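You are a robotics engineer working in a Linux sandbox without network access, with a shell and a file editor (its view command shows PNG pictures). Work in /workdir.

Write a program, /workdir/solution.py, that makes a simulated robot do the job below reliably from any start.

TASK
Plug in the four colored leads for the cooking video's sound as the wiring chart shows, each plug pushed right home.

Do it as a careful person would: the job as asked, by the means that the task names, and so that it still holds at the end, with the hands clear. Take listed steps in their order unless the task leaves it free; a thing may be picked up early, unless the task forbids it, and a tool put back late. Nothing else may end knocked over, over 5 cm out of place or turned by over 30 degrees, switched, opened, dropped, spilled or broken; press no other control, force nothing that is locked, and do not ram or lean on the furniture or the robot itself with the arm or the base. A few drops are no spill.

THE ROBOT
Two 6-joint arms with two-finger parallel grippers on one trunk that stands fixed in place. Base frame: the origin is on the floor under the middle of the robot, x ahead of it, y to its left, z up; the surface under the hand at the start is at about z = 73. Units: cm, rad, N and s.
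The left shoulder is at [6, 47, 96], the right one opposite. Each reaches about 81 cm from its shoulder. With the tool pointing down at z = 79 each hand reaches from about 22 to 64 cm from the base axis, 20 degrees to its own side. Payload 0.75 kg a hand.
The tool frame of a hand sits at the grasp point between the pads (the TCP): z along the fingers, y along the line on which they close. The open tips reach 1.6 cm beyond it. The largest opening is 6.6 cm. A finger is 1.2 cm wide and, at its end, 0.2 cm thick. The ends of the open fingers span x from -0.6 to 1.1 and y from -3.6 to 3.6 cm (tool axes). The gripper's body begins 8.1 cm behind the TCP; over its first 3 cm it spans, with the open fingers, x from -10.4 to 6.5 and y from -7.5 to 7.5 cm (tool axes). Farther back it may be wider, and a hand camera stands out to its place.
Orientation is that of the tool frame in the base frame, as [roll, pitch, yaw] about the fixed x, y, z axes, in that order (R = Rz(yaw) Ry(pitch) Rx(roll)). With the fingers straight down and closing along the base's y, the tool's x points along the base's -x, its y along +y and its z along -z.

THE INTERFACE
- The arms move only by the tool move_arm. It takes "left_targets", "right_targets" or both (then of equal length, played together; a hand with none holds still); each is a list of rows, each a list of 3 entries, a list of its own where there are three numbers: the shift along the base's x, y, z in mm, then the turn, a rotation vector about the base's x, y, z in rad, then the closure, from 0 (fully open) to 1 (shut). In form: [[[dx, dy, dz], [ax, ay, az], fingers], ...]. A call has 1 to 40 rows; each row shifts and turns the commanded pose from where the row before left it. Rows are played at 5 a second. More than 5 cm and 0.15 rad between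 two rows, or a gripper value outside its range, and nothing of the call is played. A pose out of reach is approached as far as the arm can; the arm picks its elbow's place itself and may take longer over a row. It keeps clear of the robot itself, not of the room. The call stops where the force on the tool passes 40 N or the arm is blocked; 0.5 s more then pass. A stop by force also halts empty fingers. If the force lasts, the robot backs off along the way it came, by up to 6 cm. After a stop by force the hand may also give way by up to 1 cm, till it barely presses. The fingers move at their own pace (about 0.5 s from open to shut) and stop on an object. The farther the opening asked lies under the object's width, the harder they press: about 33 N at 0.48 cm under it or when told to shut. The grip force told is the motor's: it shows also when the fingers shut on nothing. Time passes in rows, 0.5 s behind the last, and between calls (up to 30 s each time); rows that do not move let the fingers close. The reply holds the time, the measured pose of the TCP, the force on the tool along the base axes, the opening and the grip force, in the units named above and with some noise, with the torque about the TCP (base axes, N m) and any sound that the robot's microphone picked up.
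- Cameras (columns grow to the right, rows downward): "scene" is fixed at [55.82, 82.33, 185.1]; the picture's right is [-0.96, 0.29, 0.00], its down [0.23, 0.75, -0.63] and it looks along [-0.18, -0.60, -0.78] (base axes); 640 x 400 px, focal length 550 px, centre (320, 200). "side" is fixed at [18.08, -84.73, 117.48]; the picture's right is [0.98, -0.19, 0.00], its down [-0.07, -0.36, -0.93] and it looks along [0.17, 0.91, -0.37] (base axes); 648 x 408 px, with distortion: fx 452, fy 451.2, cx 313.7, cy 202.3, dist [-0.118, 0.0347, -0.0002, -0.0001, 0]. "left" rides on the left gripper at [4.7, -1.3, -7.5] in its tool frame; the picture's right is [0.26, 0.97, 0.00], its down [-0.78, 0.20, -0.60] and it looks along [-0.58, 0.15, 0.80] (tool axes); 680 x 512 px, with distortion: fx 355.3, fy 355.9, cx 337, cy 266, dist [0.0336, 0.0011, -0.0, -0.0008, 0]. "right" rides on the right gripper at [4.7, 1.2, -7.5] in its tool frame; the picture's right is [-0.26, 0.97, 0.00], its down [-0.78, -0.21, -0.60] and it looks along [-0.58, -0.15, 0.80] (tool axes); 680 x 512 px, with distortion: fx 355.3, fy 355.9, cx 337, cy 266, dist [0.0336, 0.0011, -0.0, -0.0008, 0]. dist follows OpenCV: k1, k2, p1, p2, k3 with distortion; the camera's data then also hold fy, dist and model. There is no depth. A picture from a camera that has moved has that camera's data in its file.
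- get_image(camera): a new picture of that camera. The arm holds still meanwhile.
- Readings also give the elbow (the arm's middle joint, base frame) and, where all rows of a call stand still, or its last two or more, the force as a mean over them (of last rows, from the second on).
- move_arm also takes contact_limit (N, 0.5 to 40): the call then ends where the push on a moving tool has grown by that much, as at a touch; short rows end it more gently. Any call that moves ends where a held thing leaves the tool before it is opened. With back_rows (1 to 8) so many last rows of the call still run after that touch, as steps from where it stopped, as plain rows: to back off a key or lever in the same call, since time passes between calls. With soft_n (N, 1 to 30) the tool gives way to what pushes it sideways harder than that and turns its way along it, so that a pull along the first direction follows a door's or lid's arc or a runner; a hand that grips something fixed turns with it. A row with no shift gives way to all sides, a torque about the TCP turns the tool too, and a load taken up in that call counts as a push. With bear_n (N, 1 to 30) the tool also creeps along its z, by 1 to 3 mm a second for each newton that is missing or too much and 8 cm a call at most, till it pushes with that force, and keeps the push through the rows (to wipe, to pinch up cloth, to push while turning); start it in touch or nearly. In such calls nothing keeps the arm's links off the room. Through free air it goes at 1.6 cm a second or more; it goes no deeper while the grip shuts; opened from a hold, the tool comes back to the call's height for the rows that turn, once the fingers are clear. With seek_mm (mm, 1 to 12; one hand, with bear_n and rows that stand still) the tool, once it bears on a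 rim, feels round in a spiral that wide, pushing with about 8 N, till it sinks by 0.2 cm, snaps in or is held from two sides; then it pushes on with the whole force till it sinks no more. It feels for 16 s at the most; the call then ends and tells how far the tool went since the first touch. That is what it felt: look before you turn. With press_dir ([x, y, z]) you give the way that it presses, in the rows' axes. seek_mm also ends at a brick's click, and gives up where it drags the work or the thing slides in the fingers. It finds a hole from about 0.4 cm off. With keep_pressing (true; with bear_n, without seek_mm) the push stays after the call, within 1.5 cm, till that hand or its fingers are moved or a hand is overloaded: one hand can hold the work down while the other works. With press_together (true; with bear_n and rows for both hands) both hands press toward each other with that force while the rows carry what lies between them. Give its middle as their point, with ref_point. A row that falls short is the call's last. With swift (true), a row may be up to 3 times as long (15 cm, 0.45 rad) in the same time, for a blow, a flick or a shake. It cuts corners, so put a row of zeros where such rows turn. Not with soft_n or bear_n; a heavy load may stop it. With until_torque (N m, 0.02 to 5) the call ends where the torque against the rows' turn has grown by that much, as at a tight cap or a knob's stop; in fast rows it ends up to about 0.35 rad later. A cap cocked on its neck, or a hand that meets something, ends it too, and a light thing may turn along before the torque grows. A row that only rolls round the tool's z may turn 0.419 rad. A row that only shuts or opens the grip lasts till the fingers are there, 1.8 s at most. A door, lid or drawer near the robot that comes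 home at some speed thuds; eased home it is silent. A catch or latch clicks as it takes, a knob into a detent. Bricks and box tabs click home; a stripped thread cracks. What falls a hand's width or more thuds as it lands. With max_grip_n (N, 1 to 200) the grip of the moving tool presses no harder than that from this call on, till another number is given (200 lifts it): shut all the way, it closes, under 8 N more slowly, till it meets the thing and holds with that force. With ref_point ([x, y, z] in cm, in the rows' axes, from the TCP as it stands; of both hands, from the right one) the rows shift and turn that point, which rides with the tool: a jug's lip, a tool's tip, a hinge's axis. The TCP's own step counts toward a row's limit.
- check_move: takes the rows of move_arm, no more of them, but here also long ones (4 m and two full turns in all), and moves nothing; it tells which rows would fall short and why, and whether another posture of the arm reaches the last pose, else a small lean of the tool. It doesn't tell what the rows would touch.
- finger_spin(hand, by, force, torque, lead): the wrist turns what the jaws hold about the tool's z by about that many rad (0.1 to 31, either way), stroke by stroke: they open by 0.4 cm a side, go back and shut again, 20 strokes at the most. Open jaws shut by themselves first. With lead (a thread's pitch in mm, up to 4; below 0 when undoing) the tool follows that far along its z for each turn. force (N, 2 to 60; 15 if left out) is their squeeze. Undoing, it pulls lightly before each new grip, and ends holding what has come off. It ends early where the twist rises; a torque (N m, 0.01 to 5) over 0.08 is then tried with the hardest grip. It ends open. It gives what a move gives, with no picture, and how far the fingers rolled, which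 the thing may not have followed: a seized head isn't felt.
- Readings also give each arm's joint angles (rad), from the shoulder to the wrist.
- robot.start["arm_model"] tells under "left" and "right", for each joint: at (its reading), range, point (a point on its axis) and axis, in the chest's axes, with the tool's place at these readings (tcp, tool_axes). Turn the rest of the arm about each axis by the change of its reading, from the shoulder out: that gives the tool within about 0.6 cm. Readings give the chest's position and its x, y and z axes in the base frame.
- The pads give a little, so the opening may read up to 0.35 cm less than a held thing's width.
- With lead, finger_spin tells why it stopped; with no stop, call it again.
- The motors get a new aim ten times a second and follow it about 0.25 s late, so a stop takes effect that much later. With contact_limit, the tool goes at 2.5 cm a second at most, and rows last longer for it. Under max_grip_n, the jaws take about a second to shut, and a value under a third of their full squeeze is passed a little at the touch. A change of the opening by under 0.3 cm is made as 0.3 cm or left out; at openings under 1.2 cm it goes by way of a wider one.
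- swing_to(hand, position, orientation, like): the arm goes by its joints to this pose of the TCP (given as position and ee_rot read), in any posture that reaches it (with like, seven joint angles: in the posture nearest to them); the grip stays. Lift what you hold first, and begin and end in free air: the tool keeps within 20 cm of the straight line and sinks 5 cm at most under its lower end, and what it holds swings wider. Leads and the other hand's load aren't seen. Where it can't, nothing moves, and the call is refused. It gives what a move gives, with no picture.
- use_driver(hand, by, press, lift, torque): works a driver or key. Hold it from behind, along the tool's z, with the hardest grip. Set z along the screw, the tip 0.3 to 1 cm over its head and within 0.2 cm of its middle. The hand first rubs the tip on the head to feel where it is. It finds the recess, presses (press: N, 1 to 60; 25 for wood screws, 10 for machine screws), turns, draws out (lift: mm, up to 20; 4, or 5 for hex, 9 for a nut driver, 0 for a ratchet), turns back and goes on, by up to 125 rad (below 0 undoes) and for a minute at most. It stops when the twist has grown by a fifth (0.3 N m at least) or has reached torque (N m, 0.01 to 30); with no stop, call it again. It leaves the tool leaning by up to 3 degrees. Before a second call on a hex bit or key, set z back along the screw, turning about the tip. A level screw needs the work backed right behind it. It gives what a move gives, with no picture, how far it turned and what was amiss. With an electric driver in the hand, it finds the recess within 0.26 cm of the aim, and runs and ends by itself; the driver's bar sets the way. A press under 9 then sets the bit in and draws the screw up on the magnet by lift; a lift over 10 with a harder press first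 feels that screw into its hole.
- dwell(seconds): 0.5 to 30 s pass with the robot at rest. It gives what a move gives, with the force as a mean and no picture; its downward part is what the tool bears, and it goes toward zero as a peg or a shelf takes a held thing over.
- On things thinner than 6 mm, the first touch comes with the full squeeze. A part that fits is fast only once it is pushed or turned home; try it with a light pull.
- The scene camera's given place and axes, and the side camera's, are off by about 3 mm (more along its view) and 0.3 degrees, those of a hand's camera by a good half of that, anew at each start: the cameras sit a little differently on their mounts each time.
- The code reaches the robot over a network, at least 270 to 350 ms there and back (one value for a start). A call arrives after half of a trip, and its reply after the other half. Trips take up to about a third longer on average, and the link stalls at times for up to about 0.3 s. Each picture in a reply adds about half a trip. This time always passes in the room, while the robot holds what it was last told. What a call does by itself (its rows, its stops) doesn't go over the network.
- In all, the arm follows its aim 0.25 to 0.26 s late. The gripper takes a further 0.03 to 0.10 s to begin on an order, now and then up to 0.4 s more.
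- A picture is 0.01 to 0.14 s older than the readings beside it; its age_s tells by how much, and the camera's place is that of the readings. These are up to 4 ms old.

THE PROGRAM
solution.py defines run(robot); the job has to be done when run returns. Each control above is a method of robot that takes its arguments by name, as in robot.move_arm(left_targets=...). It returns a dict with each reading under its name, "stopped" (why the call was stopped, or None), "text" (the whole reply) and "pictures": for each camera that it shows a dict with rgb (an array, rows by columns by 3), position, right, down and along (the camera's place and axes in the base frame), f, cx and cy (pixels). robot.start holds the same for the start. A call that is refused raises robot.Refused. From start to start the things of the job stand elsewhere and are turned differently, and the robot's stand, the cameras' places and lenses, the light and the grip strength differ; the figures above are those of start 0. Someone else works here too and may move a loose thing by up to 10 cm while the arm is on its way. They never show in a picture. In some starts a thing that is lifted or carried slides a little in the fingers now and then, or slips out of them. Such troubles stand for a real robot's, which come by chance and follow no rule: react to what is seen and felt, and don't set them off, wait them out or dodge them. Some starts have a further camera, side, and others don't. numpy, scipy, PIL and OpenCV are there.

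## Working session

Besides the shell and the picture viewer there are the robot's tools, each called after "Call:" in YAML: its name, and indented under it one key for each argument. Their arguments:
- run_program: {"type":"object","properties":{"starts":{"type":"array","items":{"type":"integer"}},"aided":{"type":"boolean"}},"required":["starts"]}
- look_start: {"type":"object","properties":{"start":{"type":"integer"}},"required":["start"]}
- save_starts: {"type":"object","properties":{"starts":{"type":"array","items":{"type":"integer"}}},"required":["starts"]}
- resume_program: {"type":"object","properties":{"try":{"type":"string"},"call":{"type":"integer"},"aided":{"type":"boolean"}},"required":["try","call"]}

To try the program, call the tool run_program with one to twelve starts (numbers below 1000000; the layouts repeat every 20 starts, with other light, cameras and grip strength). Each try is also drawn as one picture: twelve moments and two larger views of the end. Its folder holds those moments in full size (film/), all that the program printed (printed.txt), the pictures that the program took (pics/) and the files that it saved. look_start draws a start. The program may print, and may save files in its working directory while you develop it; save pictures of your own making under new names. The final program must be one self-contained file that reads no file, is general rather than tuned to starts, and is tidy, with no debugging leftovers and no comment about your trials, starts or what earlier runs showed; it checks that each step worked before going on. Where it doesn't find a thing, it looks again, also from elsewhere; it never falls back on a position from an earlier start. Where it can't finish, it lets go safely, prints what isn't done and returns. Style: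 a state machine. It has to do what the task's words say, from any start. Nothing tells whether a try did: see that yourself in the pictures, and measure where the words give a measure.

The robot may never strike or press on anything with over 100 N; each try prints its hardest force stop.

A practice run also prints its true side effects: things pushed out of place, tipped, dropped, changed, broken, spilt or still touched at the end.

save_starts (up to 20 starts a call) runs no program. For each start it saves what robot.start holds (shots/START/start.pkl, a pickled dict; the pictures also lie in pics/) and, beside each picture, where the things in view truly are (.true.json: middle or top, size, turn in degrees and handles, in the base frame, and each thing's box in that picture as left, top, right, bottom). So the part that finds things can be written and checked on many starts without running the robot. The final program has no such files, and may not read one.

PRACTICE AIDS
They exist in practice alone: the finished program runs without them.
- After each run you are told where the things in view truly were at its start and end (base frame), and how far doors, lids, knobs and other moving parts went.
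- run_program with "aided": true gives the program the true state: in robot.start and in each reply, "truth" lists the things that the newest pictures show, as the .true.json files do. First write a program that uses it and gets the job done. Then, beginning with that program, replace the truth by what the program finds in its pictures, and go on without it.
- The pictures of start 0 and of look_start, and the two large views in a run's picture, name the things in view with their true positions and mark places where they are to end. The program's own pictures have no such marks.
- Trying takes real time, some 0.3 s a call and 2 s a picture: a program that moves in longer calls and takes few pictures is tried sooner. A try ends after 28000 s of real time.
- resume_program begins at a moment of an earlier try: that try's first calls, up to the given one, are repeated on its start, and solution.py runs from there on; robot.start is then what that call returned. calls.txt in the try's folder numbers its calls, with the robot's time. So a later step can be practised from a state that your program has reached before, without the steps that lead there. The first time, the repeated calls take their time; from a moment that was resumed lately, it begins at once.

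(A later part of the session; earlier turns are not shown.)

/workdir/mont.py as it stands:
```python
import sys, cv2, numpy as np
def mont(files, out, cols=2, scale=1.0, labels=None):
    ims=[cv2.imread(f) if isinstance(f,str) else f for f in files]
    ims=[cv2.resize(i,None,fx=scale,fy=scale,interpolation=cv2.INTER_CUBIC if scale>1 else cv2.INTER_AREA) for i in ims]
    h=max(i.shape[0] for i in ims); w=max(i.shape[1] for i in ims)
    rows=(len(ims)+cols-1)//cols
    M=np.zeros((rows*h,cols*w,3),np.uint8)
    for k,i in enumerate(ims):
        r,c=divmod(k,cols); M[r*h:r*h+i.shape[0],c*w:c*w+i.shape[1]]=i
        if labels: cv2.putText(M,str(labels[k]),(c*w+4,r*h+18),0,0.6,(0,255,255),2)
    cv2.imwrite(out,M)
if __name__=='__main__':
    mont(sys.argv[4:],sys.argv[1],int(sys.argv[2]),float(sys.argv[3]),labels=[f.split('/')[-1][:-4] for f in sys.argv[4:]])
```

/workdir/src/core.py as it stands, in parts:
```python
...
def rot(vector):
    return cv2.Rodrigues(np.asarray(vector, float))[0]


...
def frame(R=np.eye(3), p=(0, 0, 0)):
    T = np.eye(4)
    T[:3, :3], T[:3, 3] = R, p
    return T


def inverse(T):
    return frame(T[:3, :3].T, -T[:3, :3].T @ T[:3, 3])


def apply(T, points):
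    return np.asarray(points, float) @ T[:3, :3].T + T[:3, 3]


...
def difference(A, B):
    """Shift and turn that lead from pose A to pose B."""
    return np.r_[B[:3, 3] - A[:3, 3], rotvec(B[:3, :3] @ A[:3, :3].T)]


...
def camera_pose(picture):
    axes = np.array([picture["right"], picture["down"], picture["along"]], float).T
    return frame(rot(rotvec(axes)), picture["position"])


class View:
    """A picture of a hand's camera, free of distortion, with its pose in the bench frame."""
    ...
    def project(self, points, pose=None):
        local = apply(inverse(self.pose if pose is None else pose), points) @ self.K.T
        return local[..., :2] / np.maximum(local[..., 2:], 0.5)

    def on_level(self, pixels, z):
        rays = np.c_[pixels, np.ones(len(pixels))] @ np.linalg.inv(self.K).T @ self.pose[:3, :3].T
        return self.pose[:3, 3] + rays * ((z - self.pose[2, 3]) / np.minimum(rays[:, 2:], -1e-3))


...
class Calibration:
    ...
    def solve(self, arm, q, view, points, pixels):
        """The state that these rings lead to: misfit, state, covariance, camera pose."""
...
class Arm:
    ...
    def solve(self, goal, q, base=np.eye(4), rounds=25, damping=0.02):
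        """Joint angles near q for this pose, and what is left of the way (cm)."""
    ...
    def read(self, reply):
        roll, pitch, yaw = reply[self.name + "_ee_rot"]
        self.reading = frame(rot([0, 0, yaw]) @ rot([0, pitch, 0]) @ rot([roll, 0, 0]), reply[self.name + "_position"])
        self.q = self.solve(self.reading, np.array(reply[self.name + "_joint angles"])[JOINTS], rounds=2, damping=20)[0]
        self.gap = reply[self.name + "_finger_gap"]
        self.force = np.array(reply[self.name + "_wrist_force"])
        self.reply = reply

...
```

View /workdir/v/a.png

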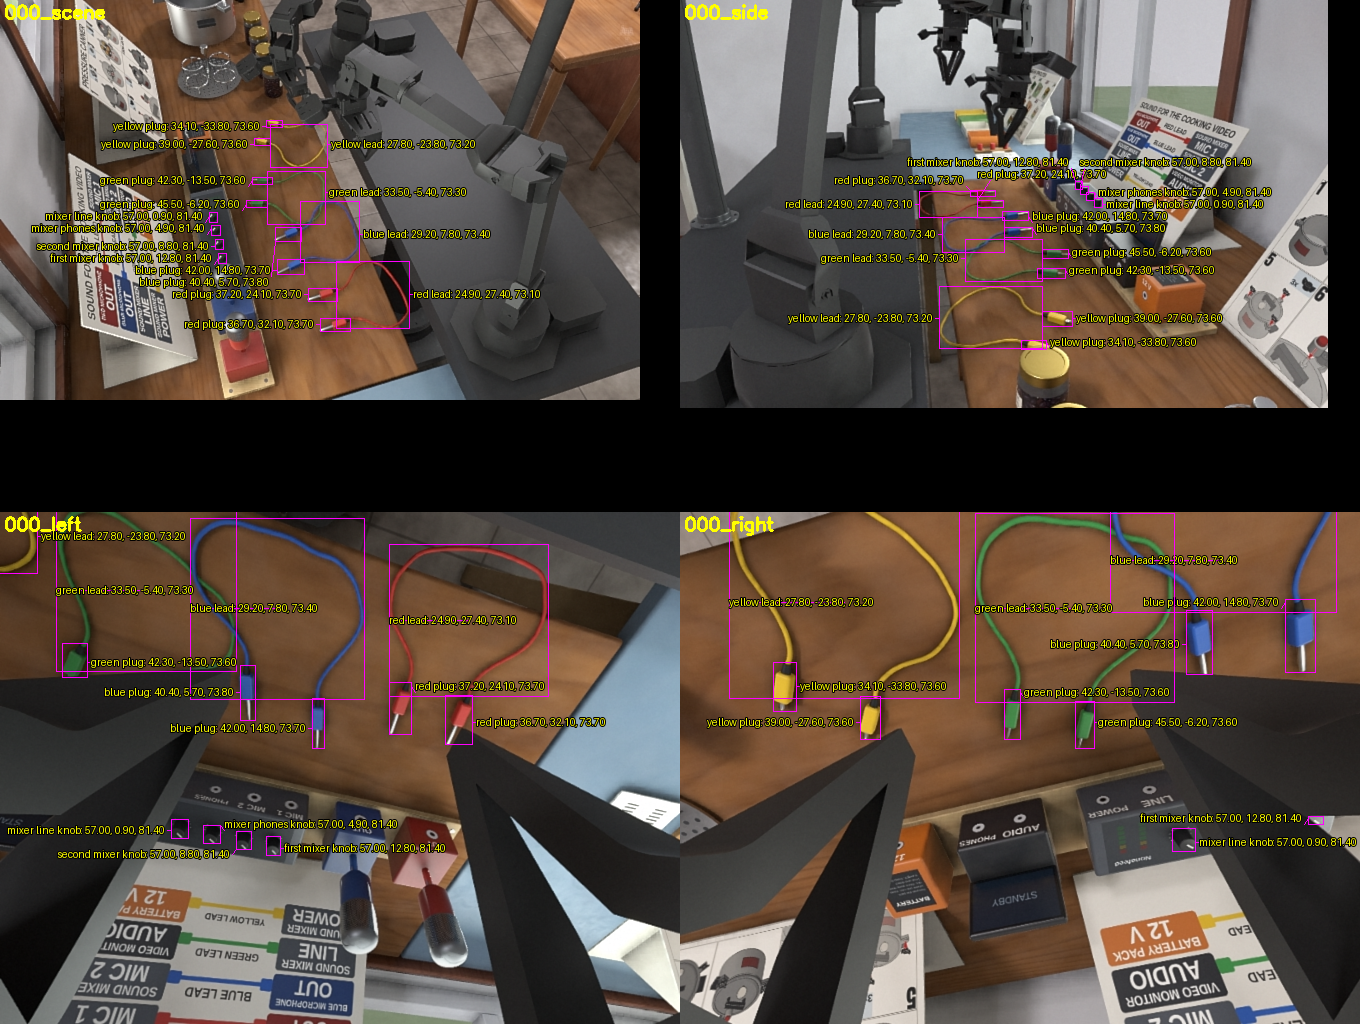

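```bash
cd /workdir && python3 - <<'E'
import pickle,cv2,numpy as np
from mont import mont
ims=[]
for s in range(20):
    d=pickle.load(open(f'shots/{s}/start.pkl','rb'))
    ims.append(cv2.rotate(d['pictures']['left' if s%2 else 'right']['rgb'][...,::-1].copy(),cv2.ROTATE_180)[130:])
mont(ims,'v/a.png',4,.58,list(range(20)))
print([k for k in d.keys()])
print(d['arm_model']['left']['range'])
E
```

```text
['stopped', 'text', 'time_s', 'left_position', 'left_ee_rot', 'left_wrist_force', 'left_ft_torque', 'left_finger_gap', 'left_grip_force', 'left_joint angles', 'left_elbow', 'right_position', 'right_ee_rot', 'right_wrist_force', 'right_ft_torque', 'right_finger_gap', 'right_grip_force', 'right_joint angles', 'right_elbow', 'chest position', 'chest axes', 'pictures', 'arm_model']
[[-3.05433, 3.05433], [-1.81514, 1.22173], [0.0, 0.0], [0.03491, 3.10669], [-3.05433, 3.05433], [-1.8326, 2.19911], [-3.05433, 3.05433]]
```

View /workdir/v/a.png

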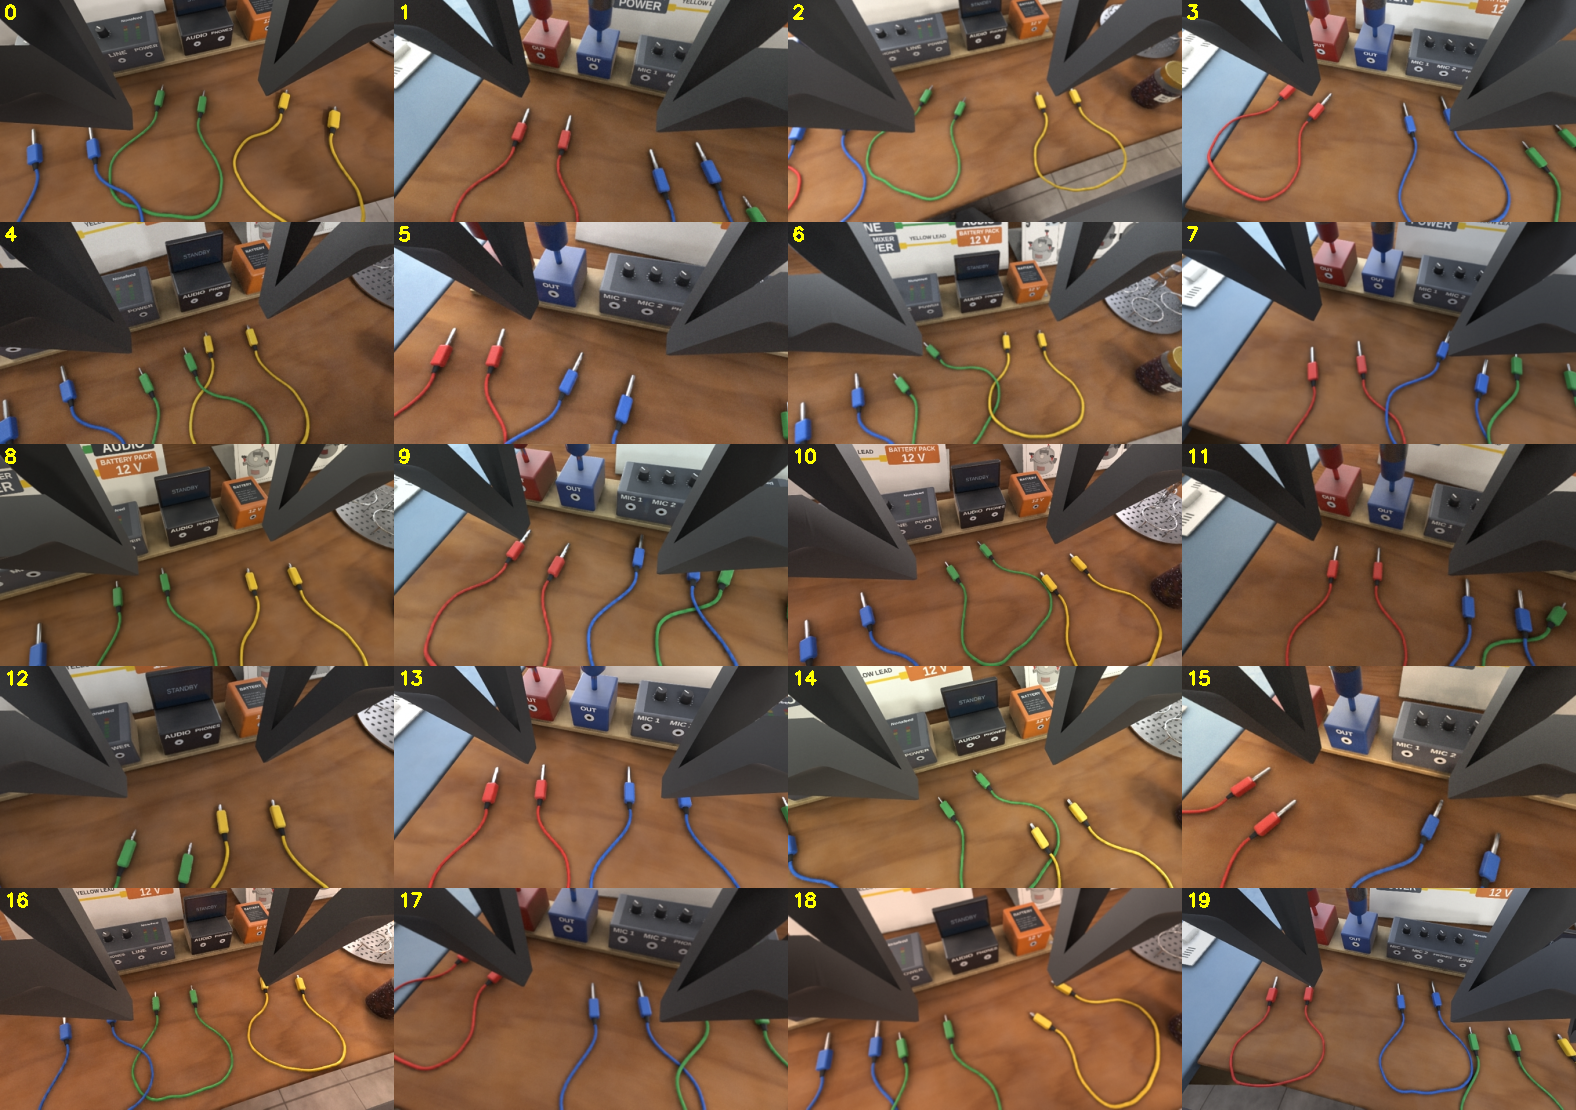

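```bash
cd /workdir && python3 - <<'E'
import pickle,cv2,numpy as np,json,glob
np.set_printoptions(precision=2,suppress=True,linewidth=200)
print(json.load(open(glob.glob('shots/0/pics/*left.true.json')[0]))[0] if 1 else 0)
plot=np.full((900,900,3),255,np.uint8)
def px(u,v): return (int(300+u*300),int(450-v*300))
COL={'red':(0,0,255),'blue':(255,0,0),'green':(0,160,0),'yellow':(0,200,220)}
stats={c:[] for c in list(COL)+['table']}
for s in range(20):
    d=pickle.load(open(f'shots/{s}/start.pkl','rb'))
    for cam in ('left','right'):
        rgb=d['pictures'][cam]['rgb']; f=np.log(cv2.GaussianBlur(rgb.astype(np.float32),(0,0),.8)+8)
        U=f[...,0]-f[...,1]; V=f[...,2]-f[...,1]
        t=(slice(20,150),slice(100,600))
        k=(U[t]>.15)&(V[t]<-.15)
        tu,tv=np.median(U[t][k]),np.median(V[t][k]); stats['table'].append((tu,tv,np.median(rgb[t][...,1][k])))
        for u,v in list(zip(U[t][k],V[t][k]))[::300]: cv2.circle(plot,px(u-tu+.43,v-tv-.43),1,(90,90,90),-1)
        T=json.load(open(glob.glob(f'shots/{s}/pics/*{cam}.true.json')[0]))
        T=T if isinstance(T,list) else T['things']
        for th in T:
            if 'plug' not in th['name']: continue
            c=th['name'].split()[0]; l,tp,r,b=map(int,th['box'])
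            if b>165 or tp<0 or l<0: continue
            u,v=U[tp:b,l:r]-tu+.43,V[tp:b,l:r]-tv-.43
            m={'red':(u+v>.35),'blue':(v-u>.3),'green':(u<-.15)&(v<0),'yellow':(u+v<-.3)&(u>-.1)}[c]
            m=cv2.erode(m.astype(np.uint8),np.ones((5,5)))>0
            if m.sum()<30: continue
            stats[c].append((np.median(u[m]),np.median(v[m]),np.median(rgb[tp:b,l:r,1][m])))
            for a,b_ in list(zip(u[m],v[m]))[::20]: cv2.circle(plot,px(a,b_),1,COL[c],-1)
for c,v in stats.items(): v=np.array(v); print(c,len(v),np.median(v,0),v.min(0),v.max(0))
cv2.line(plot,px(-1,0),px(2,0),(0,0,0));cv2.line(plot,px(0,-1.5),px(0,1.5),(0,0,0))
cv2.imwrite('v/a.png',cv2.resize(plot,None,fx=.7,fy=.7,interpolation=cv2.INTER_AREA))
E
```

```text
Traceback (most recent call last):
  File "<stdin>", line 3, in <module>
KeyError: 0
```

View /workdir/v/a.png

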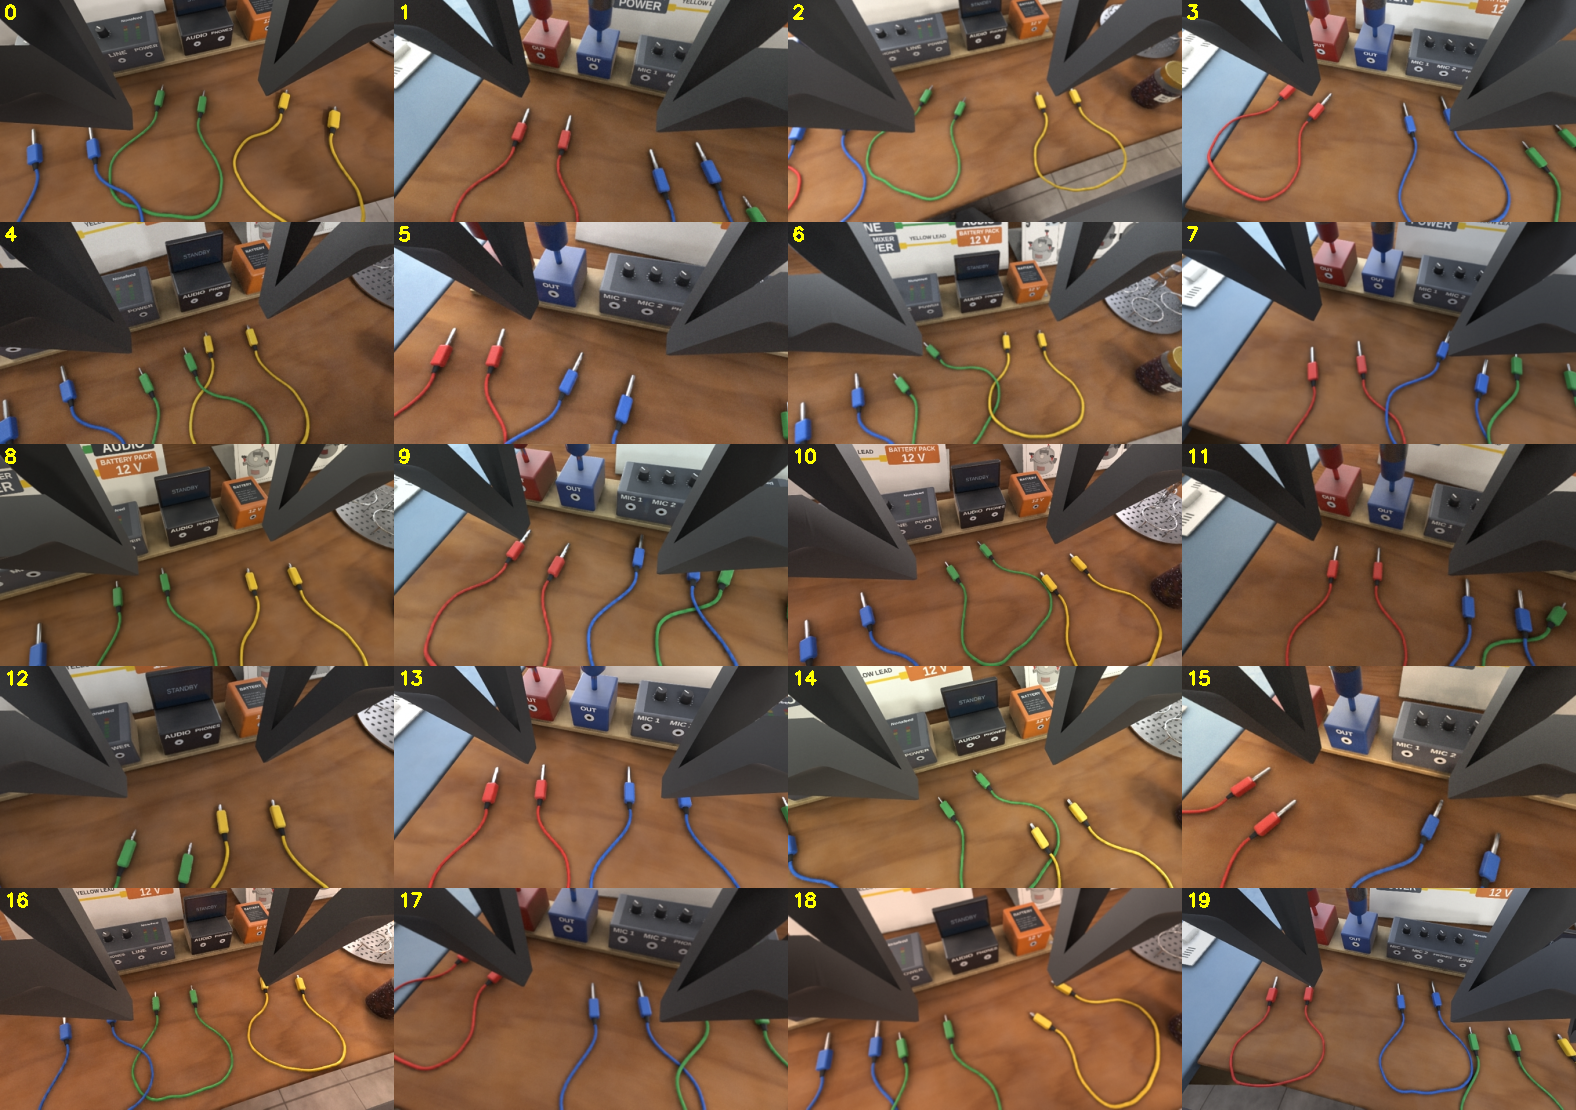

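```bash
cd /workdir && rm v/a.png; head -c 700 shots/0/pics/*left.true.json; cat > colstat.py <<'E'
import pickle,cv2,numpy as np,json,glob
np.set_printoptions(precision=2,suppress=True,linewidth=200)
plot=np.full((900,900,3),255,np.uint8)
def px(u,v): return (int(300+u*300),int(450-v*300))
COL={'red':(0,0,255),'blue':(255,0,0),'green':(0,160,0),'yellow':(0,200,220)}
stats={c:[] for c in list(COL)+['table']}
for s in range(20):
    d=pickle.load(open(f'shots/{s}/start.pkl','rb'))
    for cam in ('left','right'):
        rgb=d['pictures'][cam]['rgb']; f=np.log(cv2.GaussianBlur(rgb.astype(np.float32),(0,0),.8)+8)
        U=f[...,0]-f[...,1]; V=f[...,2]-f[...,1]
        t=(slice(20,150),slice(100,600))
        k=(U[t]>.15)&(V[t]<-.15)
        tu,tv=np.median(U[t][k]),np.median(V[t][k]); stats['table'].append((tu,tv,np.median(rgb[t][...,1][k])))
        for u,v in list(zip(U[t][k],V[t][k]))[::300]: cv2.circle(plot,px(u-tu+.43,v-tv-.43),1,(90,90,90),-1)
        T=json.load(open(glob.glob(f'shots/{s}/pics/*{cam}.true.json')[0]))
        T=[v for v in T.values() if isinstance(v,list)][0]
        for th in T:
            if 'plug' not in th['name']: continue
            c=th['name'].split()[0]; l,tp,r,b=map(int,[v for k,v in th.items() if 'box' in k][0])
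            if b>200 or tp<0 or l<0: continue
            u,v=U[tp:b,l:r]-tu+.43,V[tp:b,l:r]-tv-.43
            m={'red':(u+v>.35),'blue':(v-u>.3),'green':(u<-.15)&(v<0),'yellow':(u+v<-.3)&(u>-.1)}[c]
            m=cv2.erode(m.astype(np.uint8),np.ones((5,5)))>0
            if m.sum()<30: continue
            stats[c].append((np.median(u[m]),np.median(v[m]),np.median(rgb[tp:b,l:r,1][m])))
            for a,b_ in list(zip(u[m],v[m]))[::20]: cv2.circle(plot,px(a,b_),1,COL[c],-1)
for c,v in stats.items(): v=np.array(v); print(c,len(v),np.median(v,0),v.min(0),v.max(0))
cv2.line(plot,px(-1,0),px(2,0),(0,0,0));cv2.line(plot,px(0,-1.5),px(0,1.5),(0,0,0))
cv2.imwrite('v/a.png',cv2.resize(plot,None,fx=.7,fy=.7,interpolation=cv2.INTER_AREA))
E
python3 colstat.py
```

```text
{"time_s": 0.0, "things": [{"name": "red lead", "centre": [24.9, 27.4, 73.1], "corners": [[20.1, 33.8, 72.9], [21.7, 19.8, 73.1], [33.9, 23.9, 73.7], [33.4, 31.9, 73.7]], "top_z": 73.7, "box": [389, 32, 548, 184]}, {"name": "red plug", "centre": [36.7, 32.1, 73.7], "size": [1.5, 1.5, 7.0], "yaw": -86.0, "tilt": 90, "foot_top_z": [73.0, 74.5], "box": [445, 183, 472, 232]}, {"name": "red plug", "centre": [37.2, 24.1, 73.7], "size": [1.5, 1.5, 7.0], "yaw": -86.0, "tilt": 90, "foot_top_z": [73.0, 74.5], "box": [389, 170, 411, 222]}, {"name": "blue lead", "centre": [29.2, 7.8, 73.4], "corners": [[24.6, 0.7, 73.3], [30.2, -0.8, 73.6], [38.8, 14.1, 73.7], [26.7, 15.5, 73.2]], "top_z": 73.8, "box": Traceback (most recent call last):
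  File "/workdir/colstat.py", line 20, in <module>
    c=th['name'].split()[0]; l,tp,r,b=map(int,[v for k,v in th.items() if 'box' in k][0])
                                              ~~~~~~~~~~~~~~~~~~~~~~~~~~~~~~~~~~~~~~~^^^
IndexError: list index out of range
```

```bash
cd /workdir && sed -i "s/if 'plug' not in th\['name'\]: continue/if 'plug' not in th['name'] or 'box' not in th: continue/" colstat.py && python3 colstat.py
```

```text
red 11 [ 0.92 -0.12 86.  ] [ 0.86 -0.14 68.5 ] [  1.02  -0.11 104.  ]
blue 40 [ -0.3    0.47 110.5 ] [-0.39  0.4  69.  ] [ -0.21   0.54 140.  ]
green 40 [ -0.51  -0.56 155.  ] [-0.58 -0.64 94.  ] [ -0.39  -0.45 188.  ]
yellow 24 [  0.25  -0.99 204.  ] [  0.14  -1.11 141.  ] [  0.26  -0.81 243.  ]
table 40 [ 0.35 -0.38 93.  ] [ 0.28 -0.46 63.  ] [  0.49  -0.31 114.  ]
```

View /workdir/v/a.png

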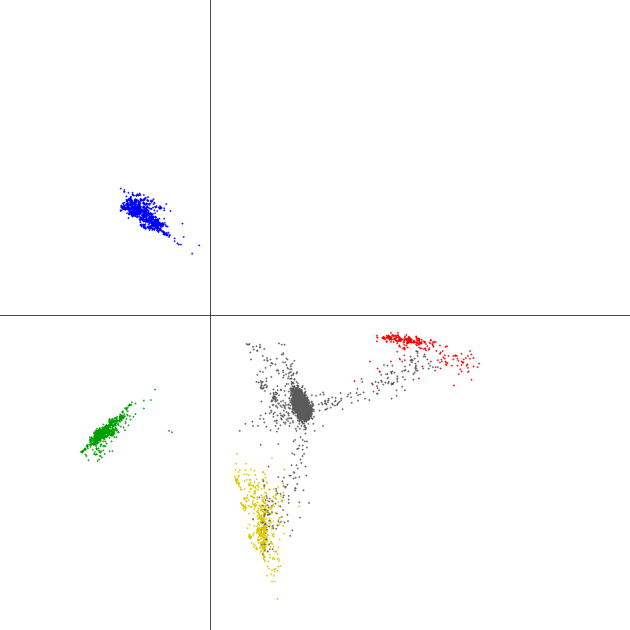

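```bash
cd /workdir && python3 - <<'E'
import cv2,glob
from mont import mont
ims=[];lab=[]
for n in (19,27,30,36,57,62,115,150):
    f=glob.glob(f'runs/005_start0/pics/{n:03d}_*.png')[0]
    im=cv2.imread(f)[70:330,240:440]
    ims.append(cv2.rotate(im,cv2.ROTATE_180));lab.append(n)
mont(ims,'v/a.png',4,2,lab)
E
```

```text
(no output)
```

View /workdir/v/a.png

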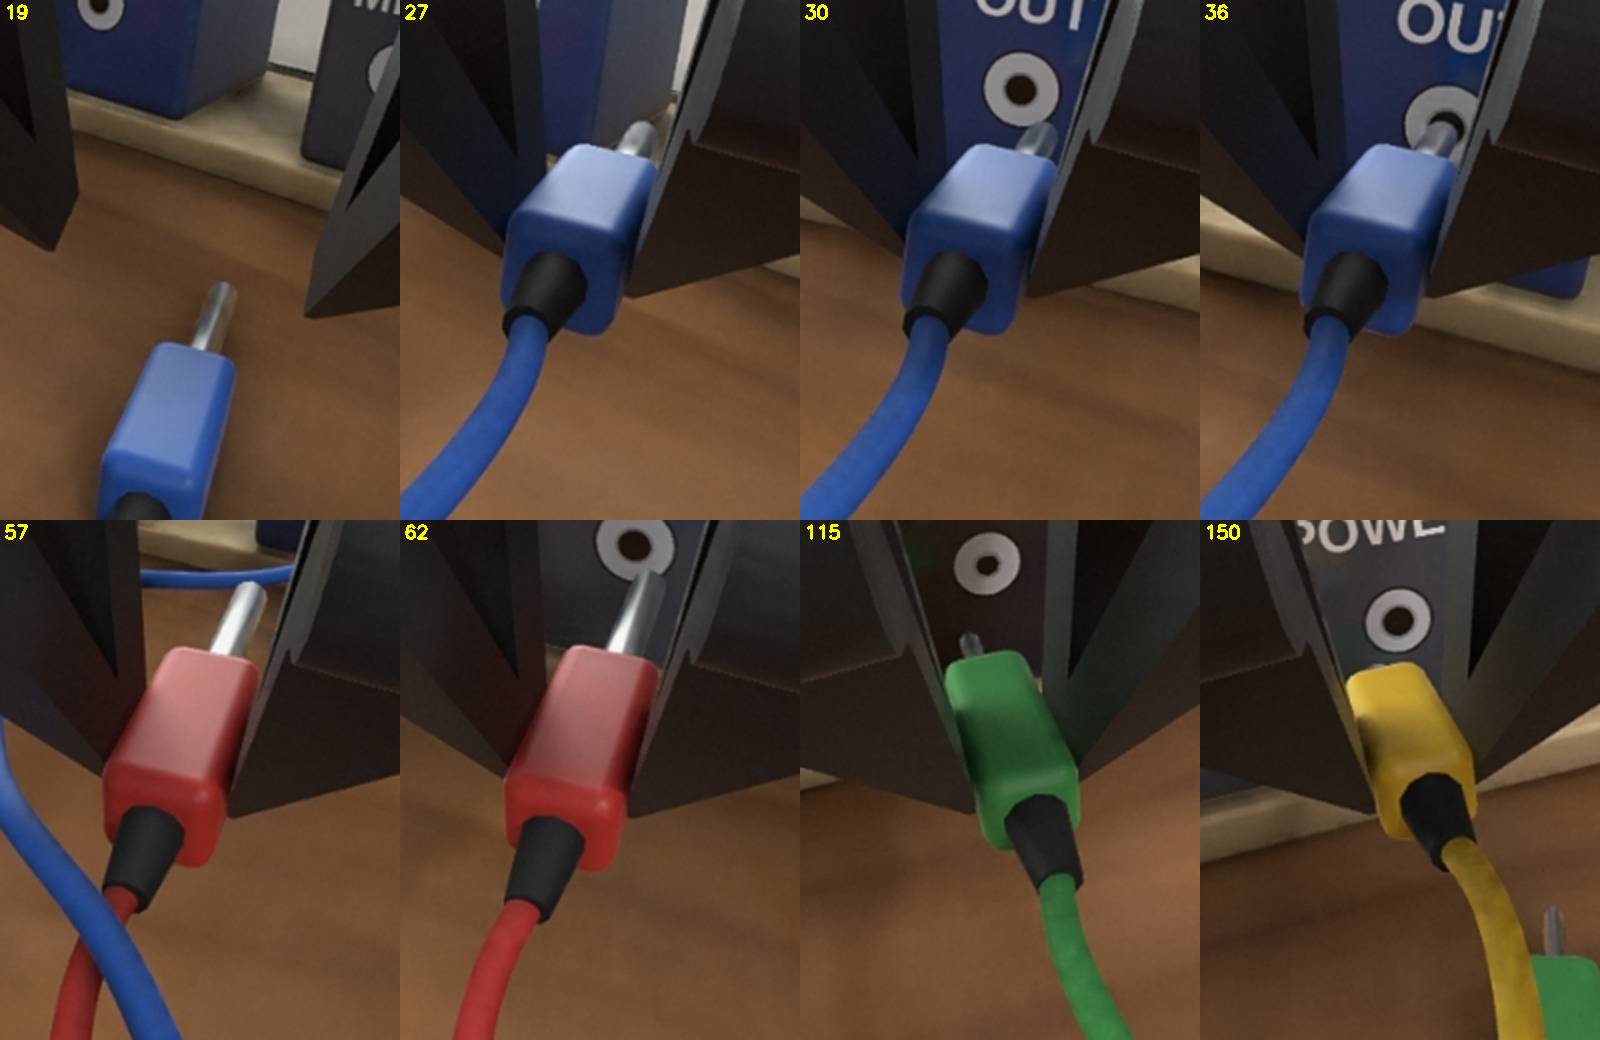

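```bash
cd /workdir && cat > ov.py <<'E'
import sys,pickle,json,glob,cv2,numpy as np
sys.path.insert(0,'src')
from core import *
from mont import mont
def box(x,y,z): return np.array([(a,b,c) for a in x for b in y for c in z],float)
PARTS=[np.r_[box((-.6,1.1),(3.3,3.6),(1.6,1.6)),box((-2,3),(3.3,7.5),(-7.5,-7.5))],
 np.r_[box((-.6,1.1),(-3.3,-3.6),(1.6,1.6)),box((-2,3),(-3.3,-7.5),(-7.5,-7.5))],
 box((-2.5,3),(-6,6),(-7.5,-11)),box((-10.4,-3),(-2.3,2.3),(-8.1,-13.5)),box((-3,3),(-3,3),(-11,-20))]
ims=[]
for s,cam,h in [(0,'side','right'),(0,'scene','left'),(1,'scene','left'),(2,'scene','right'),(3,'scene','left'),(4,'scene','right'),(5,'scene','right'),(6,'scene','left')]:
    d=pickle.load(open(f'shots/{s}/start.pkl','rb'))
    if 'side' in d['pictures']: cam='side'
    p=d['pictures'][cam]; v=View(p); v.pose=camera_pose(p)
    r,pi,y=d[h+'_ee_rot']; T=frame(rot([0,0,y])@rot([0,pi,0])@rot([r,0,0]),d[h+'_position'])
    c=v.project(apply(T,[0,0,-8])); k=4
    M=np.array([[k,0,200-k*c[0]],[0,k,200-k*c[1]]])
    im=cv2.warpAffine((255*(v.rgb[...,::-1]/255)**.6).astype(np.uint8),M,(400,400),flags=cv2.INTER_CUBIC)
    for P in PARTS:
        q=(v.project(apply(T,P))-c)*k+200
        cv2.polylines(im,[cv2.convexHull(q.astype(np.int32))],True,(0,255,0),1)
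    ims.append(im)
mont(ims,'v/a.png',4,1)
E
python3 ov.py
```

```text
(no output)
```

View /workdir/v/a.png

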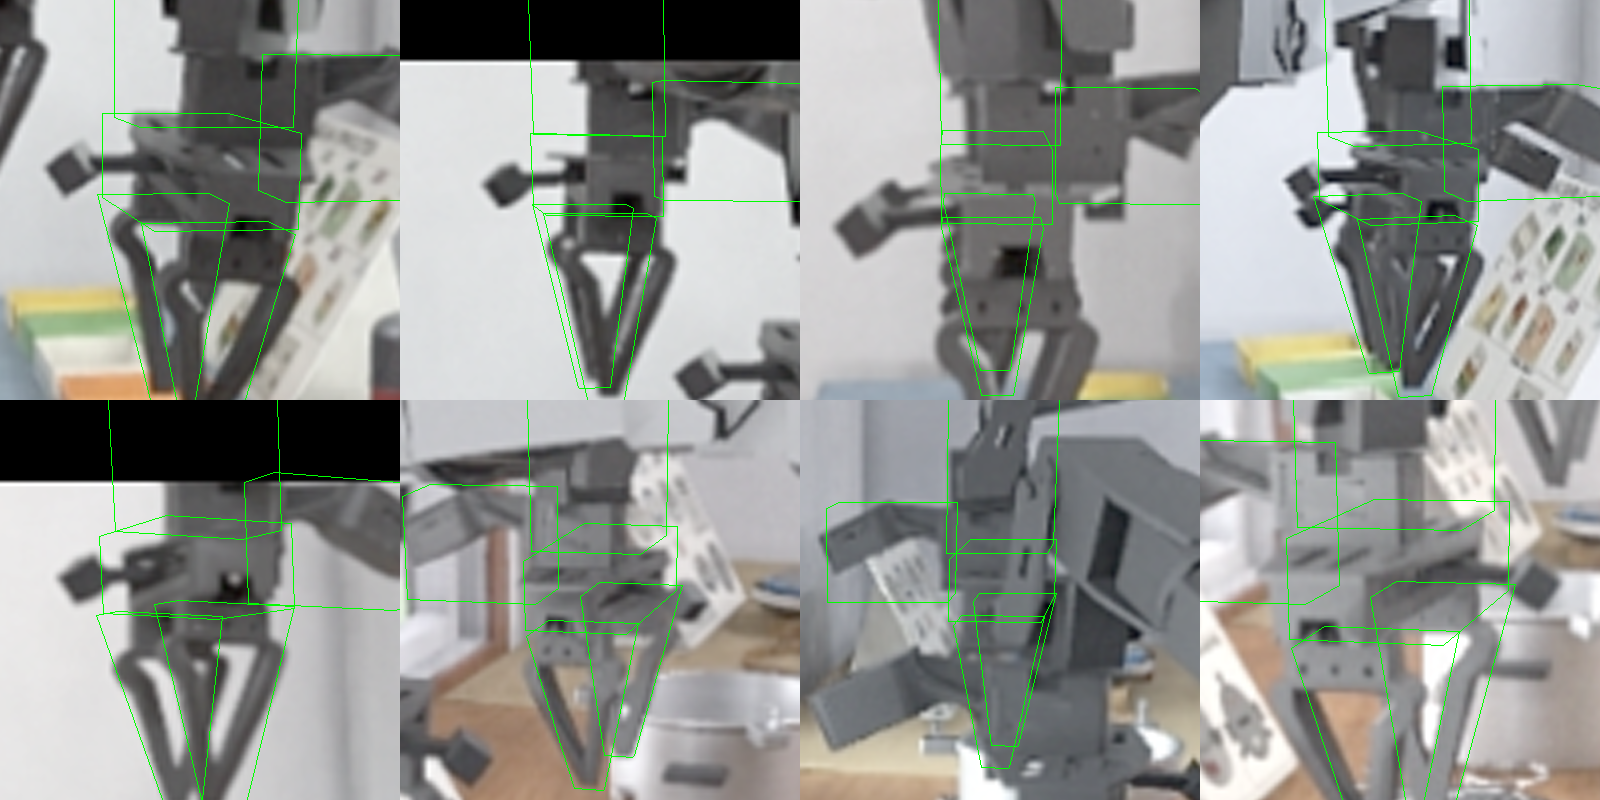

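```bash
cd /workdir && cat geo.py | head -30; cat > src/vision.py <<'E'


def corners(xs, ys, zs):
    return np.array([(x, y, z) for x in xs for y in ys for z in zs], float)


def finger(side, gap):
    """Corners of one finger in the tool frame."""
    inner = gap / 2
    return np.r_[corners((-0.6, 1.1), (inner, inner + 0.3), (1.6,)),
                 corners((-2.2, 2.7), (inner, inner + 2.2), (-5.0,))] * [1, side, 1]


def sample(image, pixels):
    grid = np.asarray(pixels, np.float32)
    values = cv2.remap(image, grid.reshape(len(grid), -1, 2), None, cv2.INTER_LINEAR, borderMode=cv2.BORDER_CONSTANT)
    return values.reshape(grid.shape[:-1] + image.shape[2:])


def colour_maps(rgb):
    """How much each pixel (0 to 1) has each colour, with the wooden top as the reference."""
    smooth = cv2.GaussianBlur(rgb.astype(np.float32), (0, 0), 0.8)
    logs = np.log(smooth + 8)
    chroma = logs[..., ::2] - logs[..., 1:2]
    few, wood = chroma[::4, ::4], np.array(WOOD, np.float32)
    for _ in range(4):
        near = np.linalg.norm(few - wood, axis=2) < 0.17
        if near.sum() > 200:
            wood = np.median(few[near], 0)
    red, blue = np.moveaxis(chroma - np.clip(wood - np.array(WOOD, np.float32), -0.15, 0.15), 2, 0)
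    margins = {
        "red": np.minimum(red + 0.9 * blue - 0.3, red - 0.25),
        "blue": blue - red - 0.35,
        "green": np.minimum(-red - 0.15, -blue - 0.1),
        "yellow": np.minimum(-blue - 0.7 * red - 0.42, red + 0.2),
        "orange": np.minimum(red - 0.5, -blue - 0.35),
    }
    maps = {name: np.clip(0.5 + margin / 0.2, 0, 1) for name, margin in margins.items()}
    level = np.median(smooth[::4, ::4, 0][near]) if near.any() else 120.0
    maps["black"] = np.clip((0.7 - smooth.max(2) / float(level)) / 0.25, 0, 1)
    return smooth, maps


class Kind:
    """The shape of a lead's plugs.  Plug frame: origin in the body's middle, x toward the pin."""

    def __init__(self, colour, width, pin, pin_width, length=3.0, radius=0.3, relief=(0.46, 0.32)):
        self.colour, self.width, self.pin = colour, width, pin
        self.tip = np.array([length / 2 + pin, 0, 0])
        half = np.array([length, width, width]) / 2
        ball = corners(*[(0, 0.45, 1)] * 3)
        ball = ball[ball.max(1) == 1]
        ball /= np.linalg.norm(ball, axis=1, keepdims=True)
        signs = corners(*[(-1, 1)] * 3)
        self.body = ((half - radius + radius * ball) * signs[:, None]).reshape(-1, 3)
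        self.box = (half - radius / 3) * signs
        angles = np.arange(16) * np.pi / 8
        circle = np.c_[0 * angles, np.cos(angles), np.sin(angles)]
        self.relief = np.r_[circle * relief[0] - [length / 2, 0, 0], circle * relief[1] - [length / 2 + 1, 0, 0]]
        self.shaft = np.r_[circle * pin_width / 2 + [length / 2, 0, 0], circle * pin_width / 2 + self.tip]

    def likeness(self, view, poses):
        """For each pose, how well the picture shows a plug there (1 at best)."""
        probes = np.r_[self.box, [[-1.9, 0, 0], [-2.2, 0, 0], [-3.0, 0, 0]]]
        pixels = view.project(probes @ np.swapaxes(poses[:, :3, :3], 1, 2) + poses[:, None, :3, 3])
        box, middle = pixels[:, :8], pixels[:, :8].mean(1, keepdims=True)
        angles = np.arange(16) * np.pi / 8
        outline = np.take_along_axis(box, np.argmax(box @ [np.cos(angles), np.sin(angles)], 1)[..., None], 1)
        following = np.roll(outline, -1, 1)
        sides = np.linalg.norm(following - outline, axis=2)
        weights = np.tile(sides / sides.sum(1, keepdims=True) / 3, 3)
        rim = np.concatenate([outline + k * (following - outline) for k in (0.17, 0.5, 0.83)], 1) - middle
        own = view.maps[self.colour]
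        inside = (sample(own, middle + 0.8 * rim) + sample(own, middle + 0.4 * rim)) / 2
        body = (weights * (inside - sample(own, middle + 1.25 * rim))).sum(1)
        relief = (sample(view.maps["black"], pixels[:, 8:10]) * (1 - sample(own, pixels[:, 8:10]))).mean(1)
        return 0.75 * body + 0.17 * relief + 0.08 * sample(own, pixels[:, 10:])[:, 0]

    def outline(self, view, pose):
        """Points on the visible outlines of body, relief and pin, their normals, and which part they are on."""
        parts = [self.body, self.relief, self.shaft]
        hulls, rows = [], []
        for part in parts:
            pixels = view.project(apply(pose, part)).astype(np.float32)
            order = cv2.convexHull(pixels, returnPoints=False).ravel()
            hulls.append((part[np.r_[order, order[0]]], pixels[np.r_[order, order[0]]]))
        from_behind = apply(inverse(pose), view.pose[:3, 3])[0] < 0
        covers = [[1], [], [0]] if from_behind else [[2], [0], []]
        for k, (points, pixels) in enumerate(hulls):
            along = np.r_[0, np.cumsum(np.linalg.norm(np.diff(pixels, axis=0), axis=1) + 1e-6)]
            for s in np.arange(0, along[-1], max(1.5, along[-1] / 100)):
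                i = np.searchsorted(along, s, "right") - 1
                t, step = (s - along[i]) / (along[i + 1] - along[i]), pixels[i + 1] - pixels[i]
                pixel = tuple(map(float, pixels[i] + t * step))
                if all(cv2.pointPolygonTest(hulls[c][1], pixel, True) < -1.5 for c in covers[k]):
                    normal = np.array([step[1], -step[0]]) / (along[i + 1] - along[i])
                    rows.append(np.r_[points[i] + t * (points[i + 1] - points[i]), normal, k])
        rows = np.array(rows)
        return rows[:, :3], rows[:, 3:5], rows[:, 5].astype(int)

    def edges(self, view, pixels, normals, parts, reach):
        """How far along each normal the part's edge lies in the picture, and how clear it is."""
        steps = np.arange(-reach - 2, reach + 2.1, 0.5)
        lines = pixels[:, None] + steps[:, None] * normals[:, None]
        colours, own, black = (sample(image, lines) for image in (view.smooth, view.maps[self.colour], view.maps["black"]))
        slope = np.linalg.norm(colours[:, 5:-3] - colours[:, 3:-5], axis=2)
        gates = np.stack([own[:, :-8] * (1 - 0.7 * own[:, 8:]),
                          black[:, :-8] * (colours[:, 8:].max(2) > colours[:, :-8].max(2)),
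                          np.full(slope.shape, 1.0 if reach <= 4 else 0.0)])
        gate = gates[parts, np.arange(len(parts))] * (sample(view.free, lines)[:, 4:-4] > 0.5)
        peak = (slope[:, 1:-1] >= slope[:, :-2]) & (slope[:, 1:-1] >= slope[:, 2:])
        strength = (slope * gate)[:, 1:-1] * peak
        best = np.argmax(strength * np.exp(-(steps[5:-5] / reach) ** 2), 1)
        rows = np.arange(len(best))
        before, top, after = (slope[rows, best + k] for k in range(3))
        offset = steps[5 + best] + 0.25 * np.clip((after - before) / np.maximum(2 * top - before - after, 1e-3), -1, 1)
        return offset, np.clip((strength[rows, best] - 2) / 8, 0, 1)

    def refine(self, view, pose, expected, spread):
        """Fit the outline, held to the expected pose by spread (cm and rad, plug axes): pose, share that fits."""
        stiffness = np.diag(1 / np.asarray(spread, float) ** 2)
        nudges = [frame(rot(d[3:]), d[:3]) for d in np.eye(6) * 1e-3]
        for reach in (9, 6, 4, 4, 3, 3):
            points, normals, parts = self.outline(view, pose)
            pixels = view.project(apply(pose, points))
            offset, clear = self.edges(view, pixels, normals, parts, reach)
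            J = np.array([((view.project(apply(pose @ n, points)) - pixels) * normals).sum(1) for n in nudges]).T / 1e-3
            pull, d = difference(np.eye(4), inverse(pose) @ expected), np.zeros(6)
            for _ in range(5):
                weights = 0.4 * clear / (1 + ((offset - J @ d) / (reach / 4)) ** 2) ** 2
                d = np.linalg.solve(J.T * weights @ J + stiffness, J.T @ (weights * offset) + stiffness @ pull)
            pose = pose @ frame(rot(d[3:]), d[:3])
        self.debug = (pixels + normals * offset[:, None], clear, parts, offset - J @ d)
        return pose, np.mean(((np.abs(offset - J @ d) < 1.5) & (clear > 0.3))[parts == 0])

    def on_bench(self, view):
        """Poses of the plugs that lie on the bench in this view."""
        mask = (view.maps[self.colour] > 0.5).astype(np.uint8)
        depth = cv2.distanceTransform(cv2.morphologyEx(mask, cv2.MORPH_CLOSE, np.ones((3, 3))), cv2.DIST_L2, 5)
        rows, columns = np.nonzero(depth > 2.5)
        places = view.on_level(np.c_[columns, rows], self.width / 2)
        thickness = depth[rows, columns] * apply(inverse(view.pose), places)[:, 2] / view.f
        places = places[(thickness > 0.42) & (thickness < 1.3) & (places[:, 0] < -1) & (places[:, 0] > -40)]
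        places = np.unique(np.round(places[:, :2] / 0.3), axis=0)[:800] * 0.3
        if not len(places):
            return []
        headings = np.array([frame(rot([0, 0, a]), [0, 0, self.width / 2]) for a in np.radians(range(0, 360, 12))])
        poses = np.tile(headings, (len(places), 1, 1))
        poses[:, :2, 3] = np.repeat(places, len(headings), 0)
        scores, found = self.likeness(view, poses), []
        while scores.max() > 0.55 and len(found) < 4:
            guess = poses[np.argmax(scores)]
            pose, share = self.refine(view, guess, guess, LYING)
            self.log.append((scores.max(), share, self.likeness(view, pose[None])[0]))
            if share > 0.55:
                found.append(pose)
            scores[(np.abs(apply(inverse(guess), poses[:, :3, 3])[:, :2]) < [2.5, 1.1]).all(1)] = 0
        return found

    def in_hand(self, view, expected):
        """The pose of the held plug, which may have slid and tipped between the pads, and the share that fits."""
        slides = np.arange(-1.2, 1.21, 0.15)
        poses = np.array([expected @ frame(rot([0, pitch, 0]), [x, 0, z]) for pitch in np.radians(range(-30, 31, 6))
                          for x in slides for z in slides[2:-2]])
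        away = np.linalg.norm(poses - expected, axis=(1, 2))
        return self.refine(view, poses[np.argmax(self.likeness(view, poses) - 0.03 * away)], expected, HELD)


WOOD = (0.35, -0.38)
LYING = [1.0, 1.0, 0.1, 0.02, 0.04, 0.3]
HELD = [0.5, 0.15, 0.3, 0.03, 0.12, 0.02]
Kind.log = []
KINDS = {k.colour: k for k in (Kind("red", 1.5, 3.0, 0.63), Kind("blue", 1.5, 3.0, 0.63),
                               Kind("green", 1.3, 1.4, 0.35), Kind("yellow", 1.3, 1.0, 0.55))}
E
cat > off.py <<'E'
import sys,pickle,json,glob,cv2,numpy as np
np.set_printoptions(precision=2,suppress=True,linewidth=200)
exec(open('src/core.py').read()+open('src/vision.py').read())
from mont import mont
def prep(p,pose,mount=None,gap=6.6):
    v=View(p); v.pose=pose; v.smooth,v.maps=colour_maps(v.rgb)
    v.free=np.ones(v.rgb.shape[:2],np.float32)
    if mount is not None:
        for s in (1,-1):
            cv2.fillConvexPoly(v.free,cv2.convexHull(v.project(finger(s,gap),mount).astype(np.int32)),0)
    return v
def mount_of(st,h):
    r,pi,y=st[h+'_ee_rot']; T=frame(rot([0,0,y])@rot([0,pi,0])@rot([r,0,0]),st[h+'_position'])
    return inverse(T)@camera_pose(st['pictures'][h])
def draw(v,kind,pose,im,k=1,o=(0,0)):
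    pts,n,parts=kind.outline(v,pose)
    for q in (v.project(apply(pose,pts))-o+.5)*k-.5: cv2.circle(im,(int(round(q[0])),int(round(q[1]))),0 if k==1 else 1,(255,255,255),-1)
E
cat > t1.py <<'E'
from off import *
import time
log=pickle.load(open('runs/003_start0/log.pkl','rb')); C,R=pickle.load(open('true0.pkl','rb'))
st=pickle.load(open('shots/0/start.pkl','rb'))
views=[r for r in log if r.get('pictures') and len(r['pictures'])==1]
print(len(views),len(C),log[1].keys())
E
python3 t1.py
```

```text
import numpy as np, cv2, pickle
from scipy.spatial.transform import Rotation as Rot
run='runs/003_start0'
views,tracks=pickle.load(open(run+'/tracks.pkl','rb'))
R,C,X=pickle.load(open(run+'/ba.pkl','rb'))
def Kd(p): return np.array([[p['f'],0,p['cx']],[0,p['fy'],p['cy']],[0,0,1]]),np.array(p['dist'],float)
def pic(i): return views[i]['l']['pictures'][views[i]['h']]
def rings(rgb):
    g=cv2.cvtColor(rgb,cv2.COLOR_RGB2GRAY)
    g=rgb.min(2)
    s=3; G=cv2.resize(g,None,fx=s,fy=s,interpolation=cv2.INTER_CUBIC)
    out=[]
    for th in range(70,200,12):
        cs,hi=cv2.findContours((G>th).astype(np.uint8),cv2.RETR_CCOMP,cv2.CHAIN_APPROX_NONE)
        if hi is None: continue
        for c,h in zip(cs,hi[0]):
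            if h[3]>=0 or h[2]<0 or len(c)<30 or len(c)>700: continue
            k=cs[h[2]]
            if hi[0][h[2]][0]>=0 or len(k)<8: continue
            e=cv2.fitEllipse(c);f=cv2.fitEllipse(k)
            A=np.pi*e[1][0]*e[1][1]/4
            if abs(cv2.contourArea(c)/A-1)>0.02: continue
            if np.hypot(e[0][0]-f[0][0],e[0][1]-f[0][1])>0.12*e[1][0]: continue
            ra=np.sqrt(f[1][0]*f[1][1]/e[1][0]/e[1][1])
            if not .2<ra<.62: continue
            out.append([(e[0][0]+.5)/s-.5,(e[0][1]+.5)/s-.5,e[1][0]/s,e[1][1]/s,ra])
    res=[]
    out=np.array(out).reshape(-1,5)
    while len(out):
        m=np.hypot(*(out[:,:2]-out[0,:2]).T)<3
44 44 dict_keys(['stopped', 'text', 'time_s', 'left_position', 'left_ee_rot', 'left_wrist_force', 'left_ft_torque', 'left_finger_gap', 'left_grip_force', 'left_joint angles', 'left_elbow', 'right_position', 'right_ee_rot', 'right_wrist_force', 'right_ft_torque', 'right_finger_gap', 'right_grip_force', 'right_joint angles', 'right_elbow', "left joints allow a turn about the tool's z of", 'chest position', 'chest axes', 'truth', 'pictures', 'cmd'])
```

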